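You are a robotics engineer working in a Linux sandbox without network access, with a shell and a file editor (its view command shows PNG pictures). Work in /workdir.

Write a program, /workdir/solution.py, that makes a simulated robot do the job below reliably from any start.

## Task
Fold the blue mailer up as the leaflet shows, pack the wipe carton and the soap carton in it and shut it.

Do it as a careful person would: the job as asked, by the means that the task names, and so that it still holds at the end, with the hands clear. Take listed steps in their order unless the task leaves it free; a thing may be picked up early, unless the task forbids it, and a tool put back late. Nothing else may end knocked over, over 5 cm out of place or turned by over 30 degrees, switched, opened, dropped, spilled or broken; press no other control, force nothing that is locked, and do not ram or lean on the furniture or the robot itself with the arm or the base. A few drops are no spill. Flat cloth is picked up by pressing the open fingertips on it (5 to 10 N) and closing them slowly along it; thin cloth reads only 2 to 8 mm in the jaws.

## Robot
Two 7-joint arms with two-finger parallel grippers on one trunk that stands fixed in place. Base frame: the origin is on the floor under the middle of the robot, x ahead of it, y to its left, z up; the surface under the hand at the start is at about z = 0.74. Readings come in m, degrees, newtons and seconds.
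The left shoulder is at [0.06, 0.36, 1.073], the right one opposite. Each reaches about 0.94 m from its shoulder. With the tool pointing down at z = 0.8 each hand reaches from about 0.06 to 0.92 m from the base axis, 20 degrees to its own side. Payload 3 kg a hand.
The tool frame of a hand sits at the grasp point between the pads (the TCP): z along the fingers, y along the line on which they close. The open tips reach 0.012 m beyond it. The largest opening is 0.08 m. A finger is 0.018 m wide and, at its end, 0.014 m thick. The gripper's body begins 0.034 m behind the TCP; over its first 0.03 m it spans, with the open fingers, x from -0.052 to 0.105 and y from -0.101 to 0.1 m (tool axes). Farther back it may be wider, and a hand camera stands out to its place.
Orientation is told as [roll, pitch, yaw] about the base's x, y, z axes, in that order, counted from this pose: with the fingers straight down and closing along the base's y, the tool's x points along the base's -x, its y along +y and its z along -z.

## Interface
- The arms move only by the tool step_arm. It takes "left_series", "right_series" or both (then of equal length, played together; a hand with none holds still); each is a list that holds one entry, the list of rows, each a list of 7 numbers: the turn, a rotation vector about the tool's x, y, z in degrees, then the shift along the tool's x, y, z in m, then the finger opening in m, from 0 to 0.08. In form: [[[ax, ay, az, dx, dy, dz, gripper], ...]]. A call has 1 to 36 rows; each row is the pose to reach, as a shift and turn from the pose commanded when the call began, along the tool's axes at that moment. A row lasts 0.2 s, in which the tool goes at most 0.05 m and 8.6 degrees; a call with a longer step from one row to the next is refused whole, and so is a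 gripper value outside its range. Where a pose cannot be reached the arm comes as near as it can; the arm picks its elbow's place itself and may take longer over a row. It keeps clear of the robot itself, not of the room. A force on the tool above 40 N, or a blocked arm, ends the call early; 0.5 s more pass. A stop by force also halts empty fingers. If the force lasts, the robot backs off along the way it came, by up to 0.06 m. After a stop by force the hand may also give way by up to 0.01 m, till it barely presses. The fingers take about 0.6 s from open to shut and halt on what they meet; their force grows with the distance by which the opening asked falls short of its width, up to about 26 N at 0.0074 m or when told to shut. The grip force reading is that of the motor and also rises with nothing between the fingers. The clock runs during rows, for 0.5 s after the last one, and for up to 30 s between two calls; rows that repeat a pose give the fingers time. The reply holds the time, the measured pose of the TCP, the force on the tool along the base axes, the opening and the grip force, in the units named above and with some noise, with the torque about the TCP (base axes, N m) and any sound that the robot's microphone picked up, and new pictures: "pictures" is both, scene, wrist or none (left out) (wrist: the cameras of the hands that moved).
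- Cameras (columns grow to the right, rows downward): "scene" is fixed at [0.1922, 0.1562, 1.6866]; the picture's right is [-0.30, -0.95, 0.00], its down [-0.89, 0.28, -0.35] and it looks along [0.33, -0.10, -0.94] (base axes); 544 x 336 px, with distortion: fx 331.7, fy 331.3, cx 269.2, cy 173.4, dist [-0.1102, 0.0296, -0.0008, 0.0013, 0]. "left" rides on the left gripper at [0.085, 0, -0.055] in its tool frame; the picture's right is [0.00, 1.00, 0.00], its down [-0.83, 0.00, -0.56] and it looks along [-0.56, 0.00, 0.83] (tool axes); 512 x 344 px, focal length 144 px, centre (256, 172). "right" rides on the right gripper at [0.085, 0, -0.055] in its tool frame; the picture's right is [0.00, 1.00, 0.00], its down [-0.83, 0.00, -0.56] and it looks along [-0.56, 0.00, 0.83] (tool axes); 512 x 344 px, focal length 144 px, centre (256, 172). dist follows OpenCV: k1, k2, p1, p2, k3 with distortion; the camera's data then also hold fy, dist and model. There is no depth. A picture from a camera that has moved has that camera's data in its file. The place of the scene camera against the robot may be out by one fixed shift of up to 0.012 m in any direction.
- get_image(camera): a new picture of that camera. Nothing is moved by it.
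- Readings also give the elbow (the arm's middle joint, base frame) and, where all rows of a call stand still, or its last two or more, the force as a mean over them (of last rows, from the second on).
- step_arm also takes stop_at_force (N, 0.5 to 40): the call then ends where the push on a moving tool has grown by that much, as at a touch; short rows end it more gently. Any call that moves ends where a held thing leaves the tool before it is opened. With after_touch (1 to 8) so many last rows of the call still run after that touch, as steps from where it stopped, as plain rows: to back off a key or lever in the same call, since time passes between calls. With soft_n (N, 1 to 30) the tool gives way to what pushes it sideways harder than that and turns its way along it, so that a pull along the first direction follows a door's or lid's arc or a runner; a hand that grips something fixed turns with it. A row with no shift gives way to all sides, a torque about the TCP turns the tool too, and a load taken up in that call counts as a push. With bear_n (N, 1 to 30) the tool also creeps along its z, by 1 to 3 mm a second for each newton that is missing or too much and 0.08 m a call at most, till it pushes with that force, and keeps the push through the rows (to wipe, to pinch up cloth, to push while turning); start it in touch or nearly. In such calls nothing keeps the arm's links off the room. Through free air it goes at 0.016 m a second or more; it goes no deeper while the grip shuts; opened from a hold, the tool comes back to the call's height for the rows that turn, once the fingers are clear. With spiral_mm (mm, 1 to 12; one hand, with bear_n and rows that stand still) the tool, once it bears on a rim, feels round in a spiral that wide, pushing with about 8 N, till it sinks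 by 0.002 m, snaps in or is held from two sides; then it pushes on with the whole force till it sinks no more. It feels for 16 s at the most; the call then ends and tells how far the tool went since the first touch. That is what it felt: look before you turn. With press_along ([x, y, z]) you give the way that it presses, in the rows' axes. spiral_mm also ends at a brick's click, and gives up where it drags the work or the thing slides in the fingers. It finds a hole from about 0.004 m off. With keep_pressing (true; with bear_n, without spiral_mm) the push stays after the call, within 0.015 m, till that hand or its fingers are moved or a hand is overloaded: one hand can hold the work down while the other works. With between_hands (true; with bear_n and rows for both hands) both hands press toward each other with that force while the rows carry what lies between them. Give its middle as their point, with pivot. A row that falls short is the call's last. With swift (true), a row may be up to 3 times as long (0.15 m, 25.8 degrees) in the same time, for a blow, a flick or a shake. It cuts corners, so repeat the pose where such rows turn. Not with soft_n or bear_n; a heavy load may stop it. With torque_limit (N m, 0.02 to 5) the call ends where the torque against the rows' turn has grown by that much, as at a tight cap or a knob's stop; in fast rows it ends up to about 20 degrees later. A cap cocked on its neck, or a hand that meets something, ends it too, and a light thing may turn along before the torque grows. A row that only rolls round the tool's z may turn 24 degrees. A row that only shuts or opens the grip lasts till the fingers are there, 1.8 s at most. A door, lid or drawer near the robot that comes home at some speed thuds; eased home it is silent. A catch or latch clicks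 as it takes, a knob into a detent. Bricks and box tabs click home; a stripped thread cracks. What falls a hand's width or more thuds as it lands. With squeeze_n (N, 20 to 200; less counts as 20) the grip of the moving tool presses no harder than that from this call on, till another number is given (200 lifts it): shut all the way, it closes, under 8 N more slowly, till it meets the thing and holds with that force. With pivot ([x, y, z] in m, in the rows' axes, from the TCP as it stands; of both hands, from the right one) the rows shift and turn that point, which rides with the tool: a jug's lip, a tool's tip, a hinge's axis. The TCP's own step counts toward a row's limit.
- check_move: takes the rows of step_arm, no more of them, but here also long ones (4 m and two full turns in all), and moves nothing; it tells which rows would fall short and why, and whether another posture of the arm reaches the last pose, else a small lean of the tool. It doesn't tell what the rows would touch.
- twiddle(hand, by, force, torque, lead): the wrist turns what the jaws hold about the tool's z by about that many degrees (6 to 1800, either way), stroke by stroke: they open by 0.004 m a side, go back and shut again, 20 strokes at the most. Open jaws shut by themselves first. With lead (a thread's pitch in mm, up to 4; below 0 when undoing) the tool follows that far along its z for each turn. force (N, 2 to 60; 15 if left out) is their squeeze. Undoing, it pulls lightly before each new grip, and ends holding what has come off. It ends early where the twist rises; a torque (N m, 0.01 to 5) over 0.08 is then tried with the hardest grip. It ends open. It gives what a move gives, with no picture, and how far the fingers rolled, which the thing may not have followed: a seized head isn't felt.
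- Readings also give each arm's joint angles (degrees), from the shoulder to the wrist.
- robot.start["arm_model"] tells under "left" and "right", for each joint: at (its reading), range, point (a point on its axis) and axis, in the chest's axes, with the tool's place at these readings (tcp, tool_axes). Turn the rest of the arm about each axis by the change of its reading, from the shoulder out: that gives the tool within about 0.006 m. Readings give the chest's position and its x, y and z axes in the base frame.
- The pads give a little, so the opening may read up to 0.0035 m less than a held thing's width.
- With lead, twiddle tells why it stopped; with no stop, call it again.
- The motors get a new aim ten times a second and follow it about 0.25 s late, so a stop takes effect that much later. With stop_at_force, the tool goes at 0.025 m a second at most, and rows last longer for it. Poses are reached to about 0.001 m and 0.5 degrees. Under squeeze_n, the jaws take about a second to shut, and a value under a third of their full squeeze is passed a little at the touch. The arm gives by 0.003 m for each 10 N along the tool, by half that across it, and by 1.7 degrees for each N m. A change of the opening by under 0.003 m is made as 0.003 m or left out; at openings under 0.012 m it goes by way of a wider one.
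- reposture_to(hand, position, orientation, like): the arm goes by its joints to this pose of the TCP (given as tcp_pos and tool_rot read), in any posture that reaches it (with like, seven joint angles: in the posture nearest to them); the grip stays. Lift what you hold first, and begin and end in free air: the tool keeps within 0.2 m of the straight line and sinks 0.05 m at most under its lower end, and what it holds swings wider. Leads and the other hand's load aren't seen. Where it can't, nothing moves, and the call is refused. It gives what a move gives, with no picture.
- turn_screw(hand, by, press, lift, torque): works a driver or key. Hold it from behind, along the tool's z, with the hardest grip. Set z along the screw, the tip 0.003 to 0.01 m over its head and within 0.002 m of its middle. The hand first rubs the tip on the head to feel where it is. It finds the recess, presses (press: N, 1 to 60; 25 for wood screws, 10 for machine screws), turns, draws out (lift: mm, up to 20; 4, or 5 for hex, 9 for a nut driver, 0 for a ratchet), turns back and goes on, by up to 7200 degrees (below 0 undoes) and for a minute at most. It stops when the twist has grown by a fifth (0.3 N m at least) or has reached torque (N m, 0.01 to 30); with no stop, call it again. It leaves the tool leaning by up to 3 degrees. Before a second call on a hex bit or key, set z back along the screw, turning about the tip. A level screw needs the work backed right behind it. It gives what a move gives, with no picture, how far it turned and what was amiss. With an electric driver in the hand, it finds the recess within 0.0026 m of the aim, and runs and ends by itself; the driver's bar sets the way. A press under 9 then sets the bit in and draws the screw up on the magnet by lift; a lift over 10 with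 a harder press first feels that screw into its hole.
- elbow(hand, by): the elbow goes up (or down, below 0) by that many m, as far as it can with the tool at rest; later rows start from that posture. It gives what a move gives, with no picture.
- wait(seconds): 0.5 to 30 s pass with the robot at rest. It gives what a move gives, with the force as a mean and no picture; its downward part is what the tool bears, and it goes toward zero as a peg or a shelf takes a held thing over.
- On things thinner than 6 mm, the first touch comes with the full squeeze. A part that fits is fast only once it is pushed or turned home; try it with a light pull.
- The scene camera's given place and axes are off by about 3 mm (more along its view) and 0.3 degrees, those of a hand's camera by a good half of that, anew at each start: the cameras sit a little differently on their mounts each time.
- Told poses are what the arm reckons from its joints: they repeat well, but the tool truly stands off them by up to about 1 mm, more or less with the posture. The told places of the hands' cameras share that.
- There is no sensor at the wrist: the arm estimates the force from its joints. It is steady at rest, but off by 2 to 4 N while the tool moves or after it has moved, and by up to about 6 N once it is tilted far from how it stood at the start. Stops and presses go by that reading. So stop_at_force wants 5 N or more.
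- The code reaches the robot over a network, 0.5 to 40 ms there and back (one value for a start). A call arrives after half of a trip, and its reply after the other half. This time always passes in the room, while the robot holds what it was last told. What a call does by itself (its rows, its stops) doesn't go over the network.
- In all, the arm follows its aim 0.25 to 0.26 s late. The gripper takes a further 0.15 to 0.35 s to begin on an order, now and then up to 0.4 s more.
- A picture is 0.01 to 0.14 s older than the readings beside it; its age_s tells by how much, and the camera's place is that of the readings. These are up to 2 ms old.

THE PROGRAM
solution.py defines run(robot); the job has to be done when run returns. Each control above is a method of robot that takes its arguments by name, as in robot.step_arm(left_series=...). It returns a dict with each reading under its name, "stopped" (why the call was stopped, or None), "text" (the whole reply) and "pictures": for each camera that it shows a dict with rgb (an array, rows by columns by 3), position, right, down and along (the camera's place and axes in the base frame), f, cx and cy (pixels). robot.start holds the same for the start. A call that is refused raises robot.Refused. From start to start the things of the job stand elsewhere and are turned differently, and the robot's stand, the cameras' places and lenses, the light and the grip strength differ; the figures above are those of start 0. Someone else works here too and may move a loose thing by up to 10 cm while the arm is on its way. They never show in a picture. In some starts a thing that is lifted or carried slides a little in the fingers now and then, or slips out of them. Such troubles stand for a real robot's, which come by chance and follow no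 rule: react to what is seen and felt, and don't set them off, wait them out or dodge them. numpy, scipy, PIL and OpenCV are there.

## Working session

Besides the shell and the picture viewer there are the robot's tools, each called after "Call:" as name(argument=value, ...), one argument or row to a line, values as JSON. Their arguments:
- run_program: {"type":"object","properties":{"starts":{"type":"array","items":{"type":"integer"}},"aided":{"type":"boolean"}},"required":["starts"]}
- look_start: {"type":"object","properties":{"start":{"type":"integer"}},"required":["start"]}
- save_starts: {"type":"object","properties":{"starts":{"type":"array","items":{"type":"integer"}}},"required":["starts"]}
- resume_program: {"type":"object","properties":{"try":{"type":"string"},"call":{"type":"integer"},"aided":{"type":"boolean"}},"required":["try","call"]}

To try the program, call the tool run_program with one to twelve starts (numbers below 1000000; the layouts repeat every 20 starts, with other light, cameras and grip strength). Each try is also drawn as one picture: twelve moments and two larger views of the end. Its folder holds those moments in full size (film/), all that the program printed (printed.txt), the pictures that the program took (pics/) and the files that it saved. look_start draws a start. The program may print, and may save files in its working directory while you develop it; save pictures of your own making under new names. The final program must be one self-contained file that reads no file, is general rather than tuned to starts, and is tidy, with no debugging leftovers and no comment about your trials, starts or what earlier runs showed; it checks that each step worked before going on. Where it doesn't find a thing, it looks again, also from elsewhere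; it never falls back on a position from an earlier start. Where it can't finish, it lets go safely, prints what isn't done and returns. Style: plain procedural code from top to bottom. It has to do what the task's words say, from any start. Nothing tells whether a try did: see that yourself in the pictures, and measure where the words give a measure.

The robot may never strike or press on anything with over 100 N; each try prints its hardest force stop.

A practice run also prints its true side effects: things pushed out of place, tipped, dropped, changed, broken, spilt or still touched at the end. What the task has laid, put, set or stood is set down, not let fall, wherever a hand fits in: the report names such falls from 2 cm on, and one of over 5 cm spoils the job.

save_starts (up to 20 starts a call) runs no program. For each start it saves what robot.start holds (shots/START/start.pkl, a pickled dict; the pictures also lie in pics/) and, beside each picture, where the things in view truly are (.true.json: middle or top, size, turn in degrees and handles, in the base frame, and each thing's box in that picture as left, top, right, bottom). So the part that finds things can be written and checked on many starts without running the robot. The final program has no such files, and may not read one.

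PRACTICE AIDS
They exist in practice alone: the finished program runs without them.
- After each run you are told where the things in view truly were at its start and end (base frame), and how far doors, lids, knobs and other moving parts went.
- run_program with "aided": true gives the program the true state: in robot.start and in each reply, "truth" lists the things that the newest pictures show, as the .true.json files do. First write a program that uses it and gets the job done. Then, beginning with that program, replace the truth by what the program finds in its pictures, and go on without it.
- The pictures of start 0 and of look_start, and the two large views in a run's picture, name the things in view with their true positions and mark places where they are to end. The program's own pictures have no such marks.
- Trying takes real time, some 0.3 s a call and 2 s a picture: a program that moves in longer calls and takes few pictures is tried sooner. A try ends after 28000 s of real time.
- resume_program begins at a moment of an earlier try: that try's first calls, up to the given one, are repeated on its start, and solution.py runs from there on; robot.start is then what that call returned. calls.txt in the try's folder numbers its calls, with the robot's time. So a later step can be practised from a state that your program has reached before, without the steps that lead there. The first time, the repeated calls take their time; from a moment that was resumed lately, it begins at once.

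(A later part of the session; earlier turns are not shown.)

Call:
resume_program(
  try="071_start299",
  call=345,
  aided=true,
)

```text
start 299: the program ran to its end; ended at 775 s after 49 calls; force stops 0; side effects: none; picture: runs/073_start299/film.png
truly, at the start (base frame, m): blue mailer middle [0.449, 0.003, 0.741], turned -109.0 degrees; wipe carton middle [0.65, 0.205, 0.749], turned 92.0 degrees; blue mailer inside top [0.453, 0.001, 0.743], turned -109.0 degrees; soap carton middle [0.677, -0.283, 0.749], turned -10.0 degrees; blue mailer left wall top middle [0.505, 0.163, 0.741], turned to 0.0 degrees (shut 90.0, open 0.0); blue mailer left inner wall middle [0.517, 0.195, 0.741], turned to 0.0 degrees (shut 90.0, open 0.0); blue mailer left outer wall middle [0.494, 0.13, 0.741], turned to 0.0 degrees (shut 90.0, open 0.0); blue mailer left back ear middle [0.58, 0.093, 0.741], turned to 0.0 degrees (shut 90.0, open 0.0); blue mailer right back ear middle [0.495, -0.15, 0.741], turned to 0.0 degrees (shut 90.0, open 0.0); blue mailer left front ear middle [0.403, 0.155, 0.741], turned to -0.0 degrees (shut 90.0, open 0.0); blue mailer right lid wing middle [0.59, -0.17, 0.741], turned to 0.0 degrees (shut 90.0, open 0.0); blue mailer right inner wall middle [0.381, -0.19, 0.741], turned to 0.0 degrees (shut 90.0, open 0.0); blue mailer right wall top middle [0.392, -0.158, 0.741], turned to 0.0 degrees (shut 90.0, open 0.0); blue mailer left lid wing middle [0.667, 0.048, 0.741], turned to 0.0 degrees (shut 90.0, open 0.0); blue mailer right outer wall middle [0.404, -0.125, 0.741], turned to 0.0 degrees (shut 90.0, open 0.0); blue mailer back wall middle [0.539, -0.029, 0.741], turned to -0.0 degrees (shut 90.0, open 0.0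)
truly, at the end (base frame, m): blue mailer middle [0.44, 0.003, 0.741], turned -90.0 degrees; blue mailer lid middle [0.442, 0.003, 0.813], turned to 80.9 degrees (shut 90.0, open 0.0); blue mailer tuck flap middle [0.38, 0.003, 0.794], turned to 97.2 degrees (shut 90.0, open 0.0); blue mailer front wall middle [0.376, 0.003, 0.773], turned to 89.3 degrees (shut 90.0, open 0.0); blue mailer left wall top middle [0.441, 0.103, 0.805], turned to 89.3 degrees (shut 90.0, open 0.0); blue mailer left lid wing middle [0.438, 0.094, 0.79], turned to 91.1 degrees (shut 90.0, open 0.0); blue mailer right wall top middle [0.44, -0.097, 0.805], turned to 88.0 degrees (shut 90.0, open 0.0); blue mailer right lid wing middle [0.436, -0.089, 0.79], turned to 90.4 degrees (shut 90.0, open 0.0); blue mailer left inner wall middle [0.441, 0.099, 0.774], turned to 90.0 degrees (shut 90.0, open 0.0); blue mailer back wall middle [0.504, 0.002, 0.773], turned to 90.8 degrees (shut 90.0, open 0.0); blue mailer left outer wall middle [0.441, 0.106, 0.773], turned to 89.6 degrees (shut 90.0, open 0.0); blue mailer right outer wall middle [0.44, -0.101, 0.773], turned to 89.6 degrees (shut 90.0, open 0.0); yellow t-shirt middle [0.571, 0.4, 0.772], its own corners (two of the hem, then the upper outer ends) [[0.492, 0.395, 0.741], [0.564, 0.404, 0.741], [0.62, 0.301, 0.741], [0.516, 0.476, 0.741]], the middle of its top edge [0.655, 0.377, 0.745], 20% lying open
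truly, parts that move: blue mailer left wall top turns from 90 (shut) to 0 (open) degrees: 0 at the start, 0 to 89.4 on the way, 89.3 at the end; blue mailer left inner wall turns from 90 (shut) to 0 (open) degrees: 0 at the start, 0 to 90 on the way, 90 at the end; blue mailer left outer wall turns from 90 (shut) to 0 (open) degrees: 0 at the start, 0 to 89.6 on the way, 89.6 at the end; blue mailer left back ear turns from 90 (shut) to 0 (open) degrees: 0 at the start, 0 to 0 on the way, 0 at the end; blue mailer right back ear turns from 90 (shut) to 0 (open) degrees: 0 at the start, 0 to 0 on the way, 0 at the end; blue mailer left front ear turns from 90 (shut) to 0 (open) degrees: -0 at the start, -0 to 89.6 on the way, 89.6 at the end; blue mailer right lid wing turns from 90 (shut) to 0 (open) degrees: 0 at the start, 0 to 90.4 on the way, 90.4 at the end; blue mailer right inner wall turns from 90 (shut) to 0 (open) degrees: 0 at the start, 0 to 91.3 on the way, 91.3 at the end
start z68.2 5.7 l=86.2 tf=95.4 bw=91.2 fw=89.6
90 z66.8 5.2 l=87.8 tf=91.8 bw=91.2 fw=89.2
91 z65.6 4.6 l=88.8 tf=90.9 bw=91.2 fw=89.2
92 z63.8 4.7 l=90.7 tf=90.2 bw=91.2 fw=89.2
93 z63.4 6.9 l=90.9 tf=90.2 bw=91.2 fw=89.2
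94 z63.2 11.6 l=90.9 tf=90.2 bw=91.2 fw=89.2
95 z63.0 14.1 l=91.0 tf=90.1 bw=91.2 fw=89.2
96 z62.8 16.6 l=91.2 tf=89.9 bw=90.9 fw=89.2
97 z62.6 18.9 l=91.5 tf=89.5 bw=90.6 fw=89.3
dwelt z62.6 18.9 l=91.5 tf=89.5 bw=90.6 fw=89.3
95 z62.9 14.4 l=91.5 tf=89.5 bw=90.6 fw=89.3
93 z63.3 7.0 l=91.5 tf=89.5 bw=90.6 fw=89.3
91 z64.2 4.8 l=90.8 tf=89.5 bw=90.8 fw=89.3
89 z66.1 2.4 l=88.9 tf=90.7 bw=90.8 fw=89.3
80 z78.4 0.2 l=80.9 tf=97.2 bw=90.8 fw=89.3
up z166.4 -0.6 l=80.9 tf=97.2 bw=90.8 fw=89.3
lid 80.9 80.9
```

```bash
cd /workdir && ls && cat steps.py
```

```text
__pycache__
b.sh
card.py
chk.py
cmp.py
core.py
dev.py
e1.py
ed.py
ex.sh
hand_meas.py
head.py
health.py
ikdata.pkl
ikfit.py
kin.py
layouts.pkl
lg.py
lib0.py
main.py
model.py
mont.py
o1.txt
o2.txt
old
opt2.py
opt3.py
opt_ear.py
ortho.py
pics
post.py
pr.sh
prog.py
runs
shots
sim.py
solution.py
start0
steps.py
sv.py
t1.py
t10.py
t11.py
t12.py
t13.py
t14.py
t15.py
t16.py
t17.py
t18.py
t19.py
t2.py
t20.py
t21.py
t22.py
t23.py
t24.py
t25.py
t26.py
t3.py
t4.py
t5.py
t6.py
t7.py
t8.py
t9.py
tab.py
v
vision.py
vt.py
x1.py


# ---------------------------------------------------------------- handling card

def corner(across, along, height, gap):
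    """A point on one of the four outer edges of the pair of fingers, `height` back from their tips."""
    return across * (8.8 + 0.05 * height), along * (gap / 2 + 14 + 0.34 * height), height


def sweep(plan, first, last, side=1, step=6):
    """Poses that keep a finger against the outside of a panel, from one stage of a plan to another.

    A row of the plan's keys holds the stage, the creases' angles, the touched point of the blank, its height on the
    finger, and the hand's heading, lean and roll. If the plan names no corner of the fingers, the nearest one touches."""
    keys = np.array(plan["keys"], float)
    poses = []
    for stage in np.linspace(first, last, int(abs(last - first) / 4) + 2):
        *angles, u, v, height, heading, lean, roll = [np.interp(stage, keys[:, 0], k) for k in keys.T[1:]]
        axes, shift = panel_frames(dict(zip(plan["creases"], angles)))[plan["creases"][-1]]
        if "corner" in plan:
            at, off = corner(*plan["corner"], height, plan["gap"]), 0
        else:
            at, off = (0, 0, 0), np.abs(axes[:, 2] @ turn("ZYX", [heading, -lean, roll])) @ corner(1, 1, 0, plan["gap"])
        poses.append(pose(axes @ [u, v, -1.5 - off] + shift, heading, lean, roll, plan["gap"], at, side, step))
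    return poses


def gripping(angles, point, way, gap, side, back=0, camera=-90):
    """The pose with this point of the tuck flap between the fingers, which point `way` on the flat blank."""
    axes, shift = panel_frames(angles)["tuck"]
    tool = axes @ turn("ZYZ", [way, 90, camera])
    heading, pitch, roll = Rot.from_matrix(tool @ DOWN).as_euler("ZYX", degrees=True)
    return pose(axes @ [*point, 0] + shift - back * tool[:, 2], heading, -pitch, roll, gap, side=side, step=22)


def feel_height(hand, touching):
    """Whether a surface is felt a little past a pose that should just touch it. If so, correct the height of the mailer's frame."""
    move({hand: [touching, (touching[0] - [0, 0, 2.2], *touching[1:3], 0.55)]})
    error = measured(hand)[0][2] - touching[0][2]
    expect(error < 2.6, "something is under the fingers")
    if error > -1.8:
        S["origin"] = S["origin"] + [0, 0, error]
    return error > -1.8


def pressing(side, spot, height=3.0, step=0.7):
    """The holding hand's pose with its fingertips on a spot (u, v, heading, lean, gap) of flat card."""
    u, v, heading, lean, gap = spot
    return pose((u, v, height), heading, lean, 0, gap, (8.8, 0, 0), -side, step)


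def press_down(side, spot, force):
    worker, holder = hands_of(side)
    move({holder: [pressing(side, spot, 100, 40)]})
    check_place(worker)
    move({holder: [pressing(side, spot, 16, 30), pressing(side, spot, 5, 3)]}, jolts=0)
    expect(feel_height(holder, pressing(side, spot)), "the card is not under the fingers")
    move({holder: [pushing(holder, pressing(side, spot), f) for f in ((0, 0, 0.6 * force[2]), force)]})
    check_place(worker)


def let_go(side, spot):
    worker, holder = hands_of(side)
    move({worker: [back_off(worker)], holder: [pressing(side, spot, step=2), pressing(side, spot, 110, 30)]})


def flap_paths(plan, spot, side, stage):
    """The ways of both hands while one raises a flap and the other presses on a spot."""
    poses, held = sweep(plan, plan["keys"][0][0], stage, side), pressing(side, spot)
    worker, holder = hands_of(side)
    return {worker: [*route(plan["way_in"], side), above(poses[0]), *poses[::3], above(poses[len(poses) // 2])],
            holder: [above(held), held, above(held)]}


def edge_push(plan, side):
    """The heading of a hand that stands square to a plan's edge, and the force with which it pushes on that edge."""
    face = plan["corner"][0]
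    heading = plan["keys"][0][-3] + face * np.degrees(2.6 / (plan["gap"] + 28))
    return heading, -face * plan["push"] * turn("z", side * heading)[:, 0]


def raise_flap(plan, side, stage):
    """Get a finger behind the edge of a flap that lies on the table, and raise the flap to a stage of its plan.

    One corner of the fingertips lifts the edge by friction while the other stays down; then that one takes over."""
    hand = hands_of(side)[0]
    first, *_, u, v, _, start, _, roll = plan["keys"][0]
    face, gap, span = plan["corner"][0], plan["gap"], plan["gap"] + 28
    square, force = edge_push(plan, side)
    across, along = turn("z", square).T[:2]

    def at(out, z, tilt=-1.0, step=1.0):
        point = np.array([u, v, z]) + span * along + face * out * across
        return pose(point, 2 * square - start, 2 * face, tilt, gap, corner(face, 1, 0, gap), side, step)

    move({hand: route(plan["way_in"], side, gap, 40) + [at(8, 90, step=40), at(8, 20, step=30), at(8, 2.5, step=4)]}, jolts=0)
    feel_height(hand, at(8, 0, step=0.6))   # there is nothing to feel where the edge overhangs the table
    move({hand: [at(8, 1), at(6, 0.4), at(2, 0.4)]})
    inward = S["axes"] @ force / plan["push"]
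    for out in np.arange(0.5, -9, -1.5):
        move({hand: [at(out, 0.4, step=0.75)]})
        lag = (S[hand][0] - measured(hand)[0]) @ inward
        if lag > 1.7:
            break
    expect(lag > 1.7, "the flap's edge is not where it was seen")
    S["origin"] = S["origin"] - (out + lag) * inward

    move({hand: [pushing(hand, at(0, 0.4, step=0.6), force)]})
    move({hand: [pushing(hand, at(0, 0.8 + span * np.sin(np.radians(roll)), roll, 0.8), force + [0, 0, 1.5])]})
    move({hand: [pushing(hand, sweep(plan, first, first, side, 0.5)[0], force)]})
    poses = sweep(plan, first, 40, side)
    fading = np.interp(np.linspace(0, 1, len(poses)), [0.4, 1], [1, 0.3])
    move({hand: [pushing(hand, p, force * f) for p, f in zip(poses, fading)] + sweep(plan, 40, stage, side)})


def slide_mailer(x, y, heading):
    """Slide the mailer by its front wall to this place on the table. The hand leans, so that the wall's edge cannot catch in its pads."""
    side = 1 if S["heading"] + S["origin"][1] / 5 > 0 else -1
    (hand, idle), slant = hands_of(side), np.clip(90 - S["seen"]["front"], 0, 15)

    def at(z, gap, step):
        return pose((-64 - z * np.radians(slant), 35, z), -90, 10, slant, gap, side=side, step=step)

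    here = box_place()
    set_box(x, y, heading)
    there = at(40, 0, 10)
    set_box(*here)
    get_ready({hand: [at(110, 50, 40), at(40, 0, 20), there]})
    move({hand: [at(110, 50, 40)]})
    check_place(idle)
    move({hand: [at(40, 50, 20)], idle: [above(parked(idle), 110)]}, jolts=0)
    move({hand: [at(40, 0, 20)]})
    expect(1 < opening(hand) < 6, "the front wall is not between the fingers")
    set_box(x, y, heading)
    move({hand: [there], idle: [above(parked(idle), 110)]})
    move({hand: [at(40, 50, 20)]})
    move({hand: [at(110, 50, 30)]})
    look()


def centre_mailer():
    """Slide the mailer to where both arms reach it well, as far as the table and the cartons leave room."""
    here = box_place()
    reach = 110 if "outer+" in S["angles"] else 240
    card = np.array(list(product((-66, 0, 66), np.linspace(-reach, reach, 17), [0])))
    fingers = np.array([*product((-40, 0, 40), (-reach - 18, reach + 18), [0]), (-90, -100, 0), (-90, 100, 0)])

    def placed(points, place):
        return points @ turn("z", place[2]).T + [*place[:2], S["table"]]

    def cost(place):
        on_way = np.vstack([placed(card, p) for p in np.linspace(here, place, 6)[1:]])
        return (np.sum(((place - MIDDLE) / [25, 35, 5]) ** 2) + 6 * np.sum(~on_table(placed(fingers, place)))
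                + max(15 - room_from_cartons(np.vstack([on_way, placed(fingers, place)])), 0))

    goal = min(np.array(list(product(range(395, 520, 10), range(-60, 91, 15), range(-12, 13, 4))), float), key=cost)
    if cost(here) > cost(goal) + 0.7:
        slide_mailer(*goal)


# ---------------------------------------------------------------- front and back wall

BACK_WALL = dict(creases=["back", "lid", "wing+"], corner=(1, -1), gap=0, push=6, way_in=[], keys=[
    (2, 1.8, 0, 0, 241.2, 107, 4.5, 15, 0, 15),
    (10, 7, 4, 0, 241.2, 107, 4.5, 10, -5, 6),
    (25, 20, 9, 0, 241.2, 107, 5, -15, 0, -8),
    (45, 40, 10, 3, 237, 119, 10, -60, 22, -10),
    (65, 60, 10, 4, 234, 127, 18, -80, 35, -5),
    (105, 100, 10, 4, 234, 127, 18, -80, 35, 0)])
FRONT_CREASE = dict(creases=["front"], corner=(1, -1), gap=30, keys=[
    (12, 12, -126.8, 29, 9, -180, 0, 0),
    (90, 90, -126.8, 29, 13, -180, 0, 0),
    (90.1, 90.1, -114, 29, 0, -180, 0, 0),
    (160, 160, -114, 29, 0, -180, 0, 0)])
BACK_CREASE = dict(creases=["back", "lid", "tuck"], corner=(1, -1), gap=30, keys=[
    (20, 20, 0, 0, 315, -29, 22, 0, 0, 0),
    (45, 45, 0, 0, 309, -29, 22, 0, 0, 0),
    (82, 82, 9, 2, 309, -29, 22, 0, 0, 0),
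    (82.1, 82.1, 9, 2, 287, -29, 0, 0, 0, 0),
    (150, 150, 11, 2, 287, -29, 0, 0, 5, 0)])


def raise_front_wall():
    """Lift the front wall off the table, at the end that lies farther from the table's edge.

    Either hand can do it with either face of its fingers; the way that leaves the arms most room comes first."""
    ways = []
    for face, side in product((1, -1), repeat=2):
        v = 50 * side * (1 if S["heading"] < 0 else -1)
        keys = [(angle, angle, -126.8, v + 29 * face, 5.5, -90 - face * (90 + skew), -face * lean, roll) for angle, skew, lean, roll in (
            (6, 2.6, 0, 6.4), (14, 2.6, 9, 3), (30, 1, 9, 0), (45, 0, 0, 0), (62, 0, 0, 0))]
        plan = dict(creases=["front"], corner=(face, -1), gap=30, push=9.5, way_in=[(-143, 50, 90, -90 - 90 * face)], keys=keys)
        ways.append((plan, (50, -v, -180, 21, 60), side))
    plan, spot, side = sorted(ways, key=lambda way: -choose_postures(flap_paths(*way, 58))[0])[S["failures"] // 2]
    get_ready(flap_paths(plan, spot, side, 58))
    press_down(side, spot, -0.5 * edge_push(plan, side)[1] - [0, 0, 23])
    raise_flap(plan, side, 58)
    worker = hands_of(side)[0]
    move({worker: dwell(sweep(plan, 58, 58, side), 2.5) + [(S[worker][0] - S["axes"] @ [28, 0, 15], *S[worker][1:], 5)]})
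    let_go(side, spot)


def crease(plan, name, side, most, way_in):
    """Fold a raised wall far over, so that it stays standing."""
    worker, holder = hands_of(side)
    spot, first = (0, 205, -90, 8, 75), max(S["seen"][name] - 9, plan["keys"][0][0])
    place, *rest = sweep(plan, first, first, side, 25)[0]
    start = (place + S["axes"][:, 0] * 6 * PANELS[name][2][0], *rest)
    way_in = way_in + [above(start, 70), start]
    get_ready({worker: way_in + sweep(plan, first, most, side)[::3], holder: [pressing(side, spot)]})
    press_down(side, spot, (0, 0, -21))
    move({worker: way_in + dwell(sweep(plan, first, most, side, 18), 5) + sweep(plan, most, 64, side, 18)})
    let_go(side, spot)


def crease_front_wall():
    crease(FRONT_CREASE, "front", 1 if S["heading"] > 0 else -1, 149, [])


def raise_back_wall():
    """Lift the back wall with the lid, by the edge of a wing that no carton lies against."""
    spot = (-35, 0, 0, 3, 75)

    def room(side):
        fingers = sweep(BACK_WALL, 2, 2, side)[0][0]
        return min(choose_postures(flap_paths(BACK_WALL, spot, side, 96))[0], 3 * (room_from_cartons(fingers[None]) - 36))

    side = sorted((-1, 1), key=room, reverse=True)[S["failures"] // 3]
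    get_ready(flap_paths(BACK_WALL, spot, side, 96))
    press_down(side, spot, -0.5 * edge_push(BACK_WALL, side)[1] - [0, 0, 23])
    raise_flap(BACK_WALL, side, 96)
    move({hands_of(side)[0]: dwell(sweep(BACK_WALL, 96, 96, side), 3.5) + sweep(BACK_WALL, 96, 45, side, 14)})
    let_go(side, spot)


def crease_back_wall():
    centre_mailer()
    side = 1 if S["origin"][1] + 4 * S["heading"] > 20 else -1
    crease(BACK_CREASE, "back", side, 138, route([(120, 200, 230, -30)], side, 30, 40))


# ---------------------------------------------------------------- ears and side walls

BACK_EAR = [(52, 215, 50, -88, 15, 0), (49, 141, 22, -83, 24, -4), (13, 142, 26, -75, 21, -6), (-2, 113, 29, -49, 12, -2),
            (-4, 76, 32, -24, 2, -2), (7, 46, 30, -8, 2, -2), (18, 19, 29, -11, 4, -5)]
FRONT_EAR = [(-95, 145, 80, -25, 5, 0), (-95, 141, 18, -25, 13, 0), (-64, 149, 18, -25, 16, -3), (-43, 146, 21, -25, 12, -10),
             (-20, 126, 27, -25, 5, -11), (-12, 103, 26, -22, 0, -6), (-24, 72, 22, -12, -9, -4)]
SIDE_WALL = dict(creases=["outer+", "top+", "inner+"], corner=(-1, -1), gap=0, push=6, way_in=[], keys=[
    (3, 3, 0.3, 0.3, -14, 235, 4.5, -84.7, 0, 11),
    (12, 9, 3, 3, -14, 235, 4.5, -84.7, 12, 4),
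    (25, 19, 6, 6, -14, 235, 5, -90, 18, 0),
    (45, 39, 6, 6, -14, 235, 8, -90, 15, 0),
    (60, 54, 6, 6, -14, 235, 18, -90, 10, 0)])
# Rows of the inner fingertip's v and z, the hand's roll and its opening.
ROLL_OVER = [(114, 105, 0, 0), (106, 99, -38, 80), (78, 90, -36, 80), (68, 78, -21, 66)]
ROLL_DOWN = [ROLL_OVER[-1], (66, 72, -20, 43), (63, 51, -8, 44), (62.5, 23, 0, 44), (82, 22, 0, 23), (77, 22, 0, 29)]


def fold_ears(side):
    """Fold the back ear and then the front ear of one side in."""
    centre_mailer()
    worker, holder = hands_of(side)
    spot = (0, 185 if side > 0 else 170, -90, 14, 75)
    back, front = route(BACK_EAR, side, 80), route(FRONT_EAR, side)
    get_ready({worker: back + front, holder: [pressing(side, spot)]})
    press_down(side, spot, (0, 0, -16))
    move({worker: route(BACK_EAR[:1], side, 80, 35) + dwell(back[1:], 4.5)})
    move({worker: route(BACK_EAR[5:3:-1] + [(-8, 90, 34, -20, 3, -2)], side, 80, 12) + route([(-20, 100, 90, -10, 3, -2)], side, 80, 25)
          + route(FRONT_EAR[:2], side, 0, 20)})
    move({worker: dwell(front[2:], 4.5) + route(FRONT_EAR[5:3:-1] + [(-20, 150, 30, 0, 0, -10)], side, step=12)})
    let_go(side, spot)


def astride(side, v, z, roll=0, gap=44, step=8):
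    """The pose of fingers that stand astride a side wall, with the tip of the inner one at v and z."""
    return pose((-6, v, z), 0, 2, roll, gap, (0, -gap / 2, 0), side, step)


def on_front(side, z=40, gap=0, step=20):
    """The holding hand's pose with the front wall between its fingers."""
    return pose((-64, 58, z), -90, 18, 0, gap, side=-side, step=step)


def roll_side_wall(side):
    """Raise a side flap, roll its inner wall down over the ears and press its tabs into their slots.

    The other hand holds the front wall, and then, while no side wall does so yet, it keeps the back wall upright."""
    worker, holder = hands_of(side)
    raised = min(S["seen"].get("outer+" if side > 0 else "outer-", 0), 50)
    if raised < 12:
        centre_mailer()
    loose = not {"outer+", "outer-"} & set(S["angles"])
    slant = S["seen"]["back"] + 0.7 * S["seen"]["lid"]

    def on_tuck(wall, gap, back=0, bend=0):
        return gripping(dict(back=wall, lid=bend, tuck=bend), (280, 60), 215, gap, -side, back)

    over = route([(0, 150, 103, -45, 3)], side) + [astride(side, *key) for key in between(ROLL_OVER)]
    down = [astride(side, *key) for key in between(ROLL_DOWN)]
    get_ready({worker: (sweep(SIDE_WALL, 3, 60, side) + over + down)[::3], holder: [on_front(side)]})
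    move({holder: [on_front(side, 100, 60, 40)]})
    check_place(worker)
    move({holder: [on_front(side, 40, 60)]}, jolts=0)
    move({holder: [on_front(side)]})
    expect(1 < opening(holder) < 6, "the front wall is not between the fingers")
    if raised < 12:
        move({holder: [pushing(holder, on_front(side, step=1), -0.5 * edge_push(SIDE_WALL, side)[1] - [0, 0, 10])]})
        raise_flap(SIDE_WALL, side, 60)
    else:
        over = route([(0, 265, 110, -90), (0, 265, raised + 15, -90)], side, 0, 30) + sweep(SIDE_WALL, raised, 60, side) + over
    move({worker: dwell(over, 1), holder: [on_front(side, step=1)]})
    if loose:
        move({holder: [on_front(side, 40, 60)]})
        move({holder: [on_front(side, 100, 60), on_tuck(slant, 80, 70), on_tuck(slant, 80)]})
        move({holder: [on_tuck(slant, 0)]})
        expect(1 < opening(holder) < 6, "the tuck flap is not between the fingers")
        move({holder: [on_tuck(90, 0, 0, 3)]})
    move({worker: down}, jolts=1)
    move({holder: [on_tuck(87.5, 0, 0, 3) if loose else on_front(side, 40, 7)]})   # leave the side wall room between the ends
    lock_side_wall(side)
    move({holder: [on_tuck(88, 60, 0, 2) if loose else on_front(side, 40, 50)]})
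    move({holder: [back_off(holder)]})


def lock_side_wall(side):
    """Squeeze the doubled wall shut and press it down with the palm till both tabs have clicked home.

    The hand rises as it squeezes, so that the tabs ride over the floor, and then eases its grip to bring them over their slots."""
    hand = hands_of(side)[0]

    def at(z, width, gap, step=3):
        return (*astride(side, 104.5 - width, z, 0, width)[:2], gap, step)

    for eased in (7.5, 8.5, 6, 8):
        move({hand: dwell([at(22, 20, 0)], 0.6) + dwell([at(26, 11, 0, 1.5)], 0.6)})
        move({hand: [at(25, 10, eased)]})
        move({hand: dwell([at(13, 10, eased, 1)], 1)})
        move({hand: dwell([at(13, 12, 23)], 1) + [at(22, 12, 23, 1.5), at(13, 12, 23), at(13, 12, 23), at(22, 24, 27)]})
        if S["clicks"] >= 2:
            break
    move({hand: dwell([at(24, 50, 60, 8)], 0.6) + [at(110, 50, 60, 20)]})


# ---------------------------------------------------------------- packing

LANE = 275   # this far from the mailer's middle a hand gets past the wing of the lid


def find_carton(name):
    """Where a carton lies. If the last look missed it, look from higher up and from above each side of the table."""
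    for side, place in product((1, -1), ((-20, 250, 290), (120, 300, 290), (-20, 380, 290))):
        if name not in S["cartons"]:
            hand = hands_of(side)[0]
            move({hand: [above(parked(hand), 130), pose(place, -45, gap=80, side=side)]})
            spot = spot_carton(name, [photo(hand), photo("scene")])
            move({hand: [above(parked(hand), 130), parked(hand)]})
            if spot is not None:
                S["cartons"][name] = spot
    expect(name in S["cartons"], f"the {name} cannot be found")
    return S["cartons"][name]


def over_carton(spot, side):
    """The u, v and heading, mirrored for that side, of a hand that takes a carton across its width."""
    u, v = in_box_frame(*spot[:2])
    return u, side * v, (side * (spot[2] - S["heading"]) + 150) % 180 - 150


def room_wanted(u, v, heading):
    """How far the mailer has to go aside for a hand to come down here."""
    hand = np.array([(0, y) for y in range(-90, 91, 30)] + [(-90, 0), (-45, 0), (35, 0)]) @ turn("z", heading)[:2, :2].T + [u, v]
    card = np.array([(64, y) for y in range(0, 151, 15)] + [(x, 105) for x in range(-66, 67, 22)])
    return next(way for way in range(0, 999, 10) if np.linalg.norm(hand[:, None] + [0, way] - card, axis=2).min() > 42)


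def lane_wanted(u, v, side):
    """How far the mailer has to go aside for a carton that lies here to be carried past the lid over bare table."""
    lane = np.array([(x, side * (LANE + 20), 0) for x in np.linspace(-28, max(u - 70, 0), 6)]) @ S["axes"].T + S["origin"]
    return next(way for way in range(0, 999, 10) if LANE - way < v + 10 or on_table(lane - side * way * S["axes"][:, 1]).all())


def pack(name, slot):
    """Lay a carton lengthwise in the mailer, `slot` to the left of its middle.

    A long carton nudges the foot of the lid on its way in, so that it ends at the back wall and leaves the tuck flap room."""
    spot = find_carton(name)
    side = 1 if in_box_frame(*spot[:2])[1] > 0 else -1
    (hand, idle), width, slid = hands_of(side), CARTONS[name][1], 0
    way = max(room_wanted(*over_carton(spot, side)), lane_wanted(*over_carton(spot, side)[:2], side))
    if way:
        slide_mailer(*(S["origin"] - side * (way + 15) * S["axes"][:, 1])[:2], S["heading"])

    def at(z, gap, step, least=0):
        u, v, heading = over_carton(spot, side)
        return pose((u, max(v, least), z), heading, gap=gap, at=(-LEAD, 0, 0), side=side, step=step)

    def in_slot(u, z, gap, step):
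        return pose((u - slid, side * slot, z), 0, 3, gap=gap, side=side, step=step)

    def carry(poses):
        move({hand: poses}, jolts=0, squeeze_n=24)   # a hard grip crushes a carton
        expect(abs(opening(hand) - width) < 6, f"the {name} is not in the hand")

    gate = pose((-28, LANE, 90), 0, 3, side=side, step=25)
    get_ready({hand: [at(130, 80, 40, LANE), at(6, 80, 20), gate, in_slot(0, 23, 0, 6)]})
    move({hand: [at(130, 80, 40, LANE)]})
    for height in (110, 60, 32, 32, 32):
        move({hand: [at(height, 80, 30)]})
        before, spot = spot, spot_again(name, spot, photo(hand))
        expect(not room_wanted(*over_carton(spot, side)), f"the {name} lies too near the mailer")
        if height == 32 and np.linalg.norm((spot - before)[:2]) < 4:
            break
    move({hand: [at(28, 80, 20), at(6, 80, 6)]}, jolts=0)
    carry([at(6, 0, 20)])
    check_place(idle)
    try:
        carry([at(40, 0, 15), at(45, 0, 25, LANE), gate])
        check_place(idle)
        slid = slid_by(name, hand)
        expect(abs(slid) < 12, f"the {name} has slid in the hand")
        carry([in_slot(-16, 90, 0, 25), in_slot(-8, 82, 0, 6), in_slot(5, 82, 0, 3), in_slot(2.5, 82, 0, 3), in_slot(2.5, 23, 0, 6)])
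    except Trouble:
        move({hand: dwell([above(S[hand], S["table"] + 110 - S[hand][0][2])], 1)})
        if opening(hand) > width - 6:   # still in the hand: put it back
            carry([gate, at(45, 0, 25, LANE), at(40, 0, 25), at(8, 0, 8)])
        raise
    move({hand: [in_slot(2.5, 23, width + 9, 6)]})
    move({hand: [in_slot(-5, 100, width + 9, 25), pose((-25, 120, 140), 0, 3, gap=width + 9, side=side, step=25)]}, squeeze_n=200)


# ---------------------------------------------------------------- the lid

TUCK = dict(creases=["back", "tuck"], gap=0, keys=[
    (20, 89, 20, 300, 64, 0, -5, -10, -60),
    (60, 89, 60, 296, 64, 0, 5, -15, -60),
    (100, 89, 100, 300, 64, 0, 20, -15, -62),
    (135, 89, 135, 293, 68, 0, 29, -17, -66),
    (165, 89, 165, 294, 70, 0, 35, -17, -70)])
WING = dict(creases=["back", "wing+"], gap=0, keys=[
    (-25, 89, -25, 178, 130, 0, -112, 72, 0),
    (30, 89, 30, 178, 133, 0, -100, 72, 0),
    (80, 89, 80, 178, 130, 0, -90, 74, 0),
    (100, 89, 100, 178, 148, 0, -90, 76, 0),
    (160, 89, 160, 178, 138, 0, -95, 80, 0)])
# Rows of the lid's angle, the hand's roll and its opening.
LID = [(0, 0, 80), (15, 12, 80), (30, 20, 80), (56, 8, 80), (57, 8, 47), (67, 20, 49), (79, 6, 66), (83, 0, 80), (89, 0, 80)]


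def bearing(side, v, z=63.8, step=1):
    """The holding hand's pose with its open fingertips on top of the front wall."""
    return pose((-65, v, z), 0, 15, 0, 80, side=-side, step=step)


def bear_on_front(side, v):
    holder = hands_of(side)[1]
    check_place(holder)
    move({holder: route([(-90, 200, 130, -60, 5)], -side, 80, 40) + [bearing(side, v, 110, 40), bearing(side, v, 75, 15)]}, jolts=0)
    move({holder: [bearing(side, v, 68, 7), pushing(holder, bearing(side, v), (0, 0, -19))]})
    expect(measured(holder)[0][2] - S[holder][0][2] > 3, "the front wall is not under the fingers")


def leave_front(side, v):
    move({hands_of(side)[1]: [bearing(side, v, step=2), bearing(side, v, 110, 20)] + route([(-90, 200, 130, -60, 5)], -side, 80, 40)})


def bend_tuck():
    """Turn the tuck flap forward between the fingers, then push it on down."""
    def at(angle, gap, back=0):
        return gripping(dict(back=89, tuck=angle), (290, 64), 245, gap, 1, back, 90)

    if S["seen"]["tuck"] < 30:
        centre_mailer()
    way_in = route([(-60, 240, 240, -20, 0, -20), (20, 200, 290, 20, -35, -50)], 1, 60, 40)
    get_ready({"left": way_in + [at(0, 60, 60), at(0, 0), at(45, 0), at(85, 0)] + sweep(TUCK, 20, 157)[::3], "right": [bearing(1, 35)]})
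    move({"left": way_in + [at(0, 60, 60)]})
    bear_on_front(1, 35)
    if S["seen"]["tuck"] < 30:
        move({"left": [at(0, 60)]})
        move({"left": [at(0, 0)]})
        move({"left": dwell([at(angle, 0) for angle in range(5, 90, 5)], 1)})
        move({"left": [at(75, 40)]})
        move({"left": [at(60, 40, 55)]})
    move({"left": [above(at(45, 0, 55), 30)] + sweep(TUCK, 20, 24, 1, 25)})
    move({"left": dwell(sweep(TUCK, 24, 157), 5) + sweep(TUCK, 157, 70, 1, 12)})
    move({"left": [back_off("left", 110), way_in[0]]})
    leave_front(1, 35)


def bend_wing(side):
    worker, holder = hands_of(side)
    way_in = route([(40, 240, 150, -100, 45), (110, 185, 125, -112, 72)], side, 0, 35)
    get_ready({worker: way_in + sweep(WING, -25, 157, side)[::3], holder: [bearing(side, 20)]})
    move({worker: way_in})
    bear_on_front(side, 20)
    move({worker: dwell(sweep(WING, -25, 157, side, 12), 5) + sweep(WING, 157, 100, side, 12)})
    move({worker: [back_off(worker, 110)]})
    leave_front(side, 20)


def shut_lid():
    """With the fingers astride the lid's end, bring it down, squeeze the tuck flap in past the front wall and press it home."""
    def at(angle, roll, gap, step=8):
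        axes, shift = panel_frames(dict(back=90.5, lid=angle))["lid"]
        return pose(axes @ [205, 10, -1.5] + shift, -90, 0, roll, gap, (0, gap / 2, 0), 1, step)

    first = np.clip(S["seen"]["lid"], 0, 54) if S["seen"]["lid"] > 15 else 0
    keys = [(first, min(first, 15), 80)] + [key for key in LID if key[0] >= first]
    place, *rest = at(*keys[0], 15)
    start = (place + S["axes"] @ [7, 0, 9], *rest)
    way_in = route([(10, 150, 230, -90)], 1, 80, 40) + [above(start, 78), start]
    get_ready({"left": way_in + [at(*key) for key in keys]})
    move({"left": way_in[:-1]})
    check_place("right")
    move({"left": [way_in[-1], at(*keys[0], 2)]})
    for pair in zip(keys, keys[1:]):
        move({"left": [at(*key) for key in between(pair)]})
    move({"left": dwell([at(94, 0, 80, 1)], 3)})
    move({"left": [at(87, 0, 80, 0.4), above(at(87, 0, 80), 100)]})   # let go gently, or the lid springs up again
```

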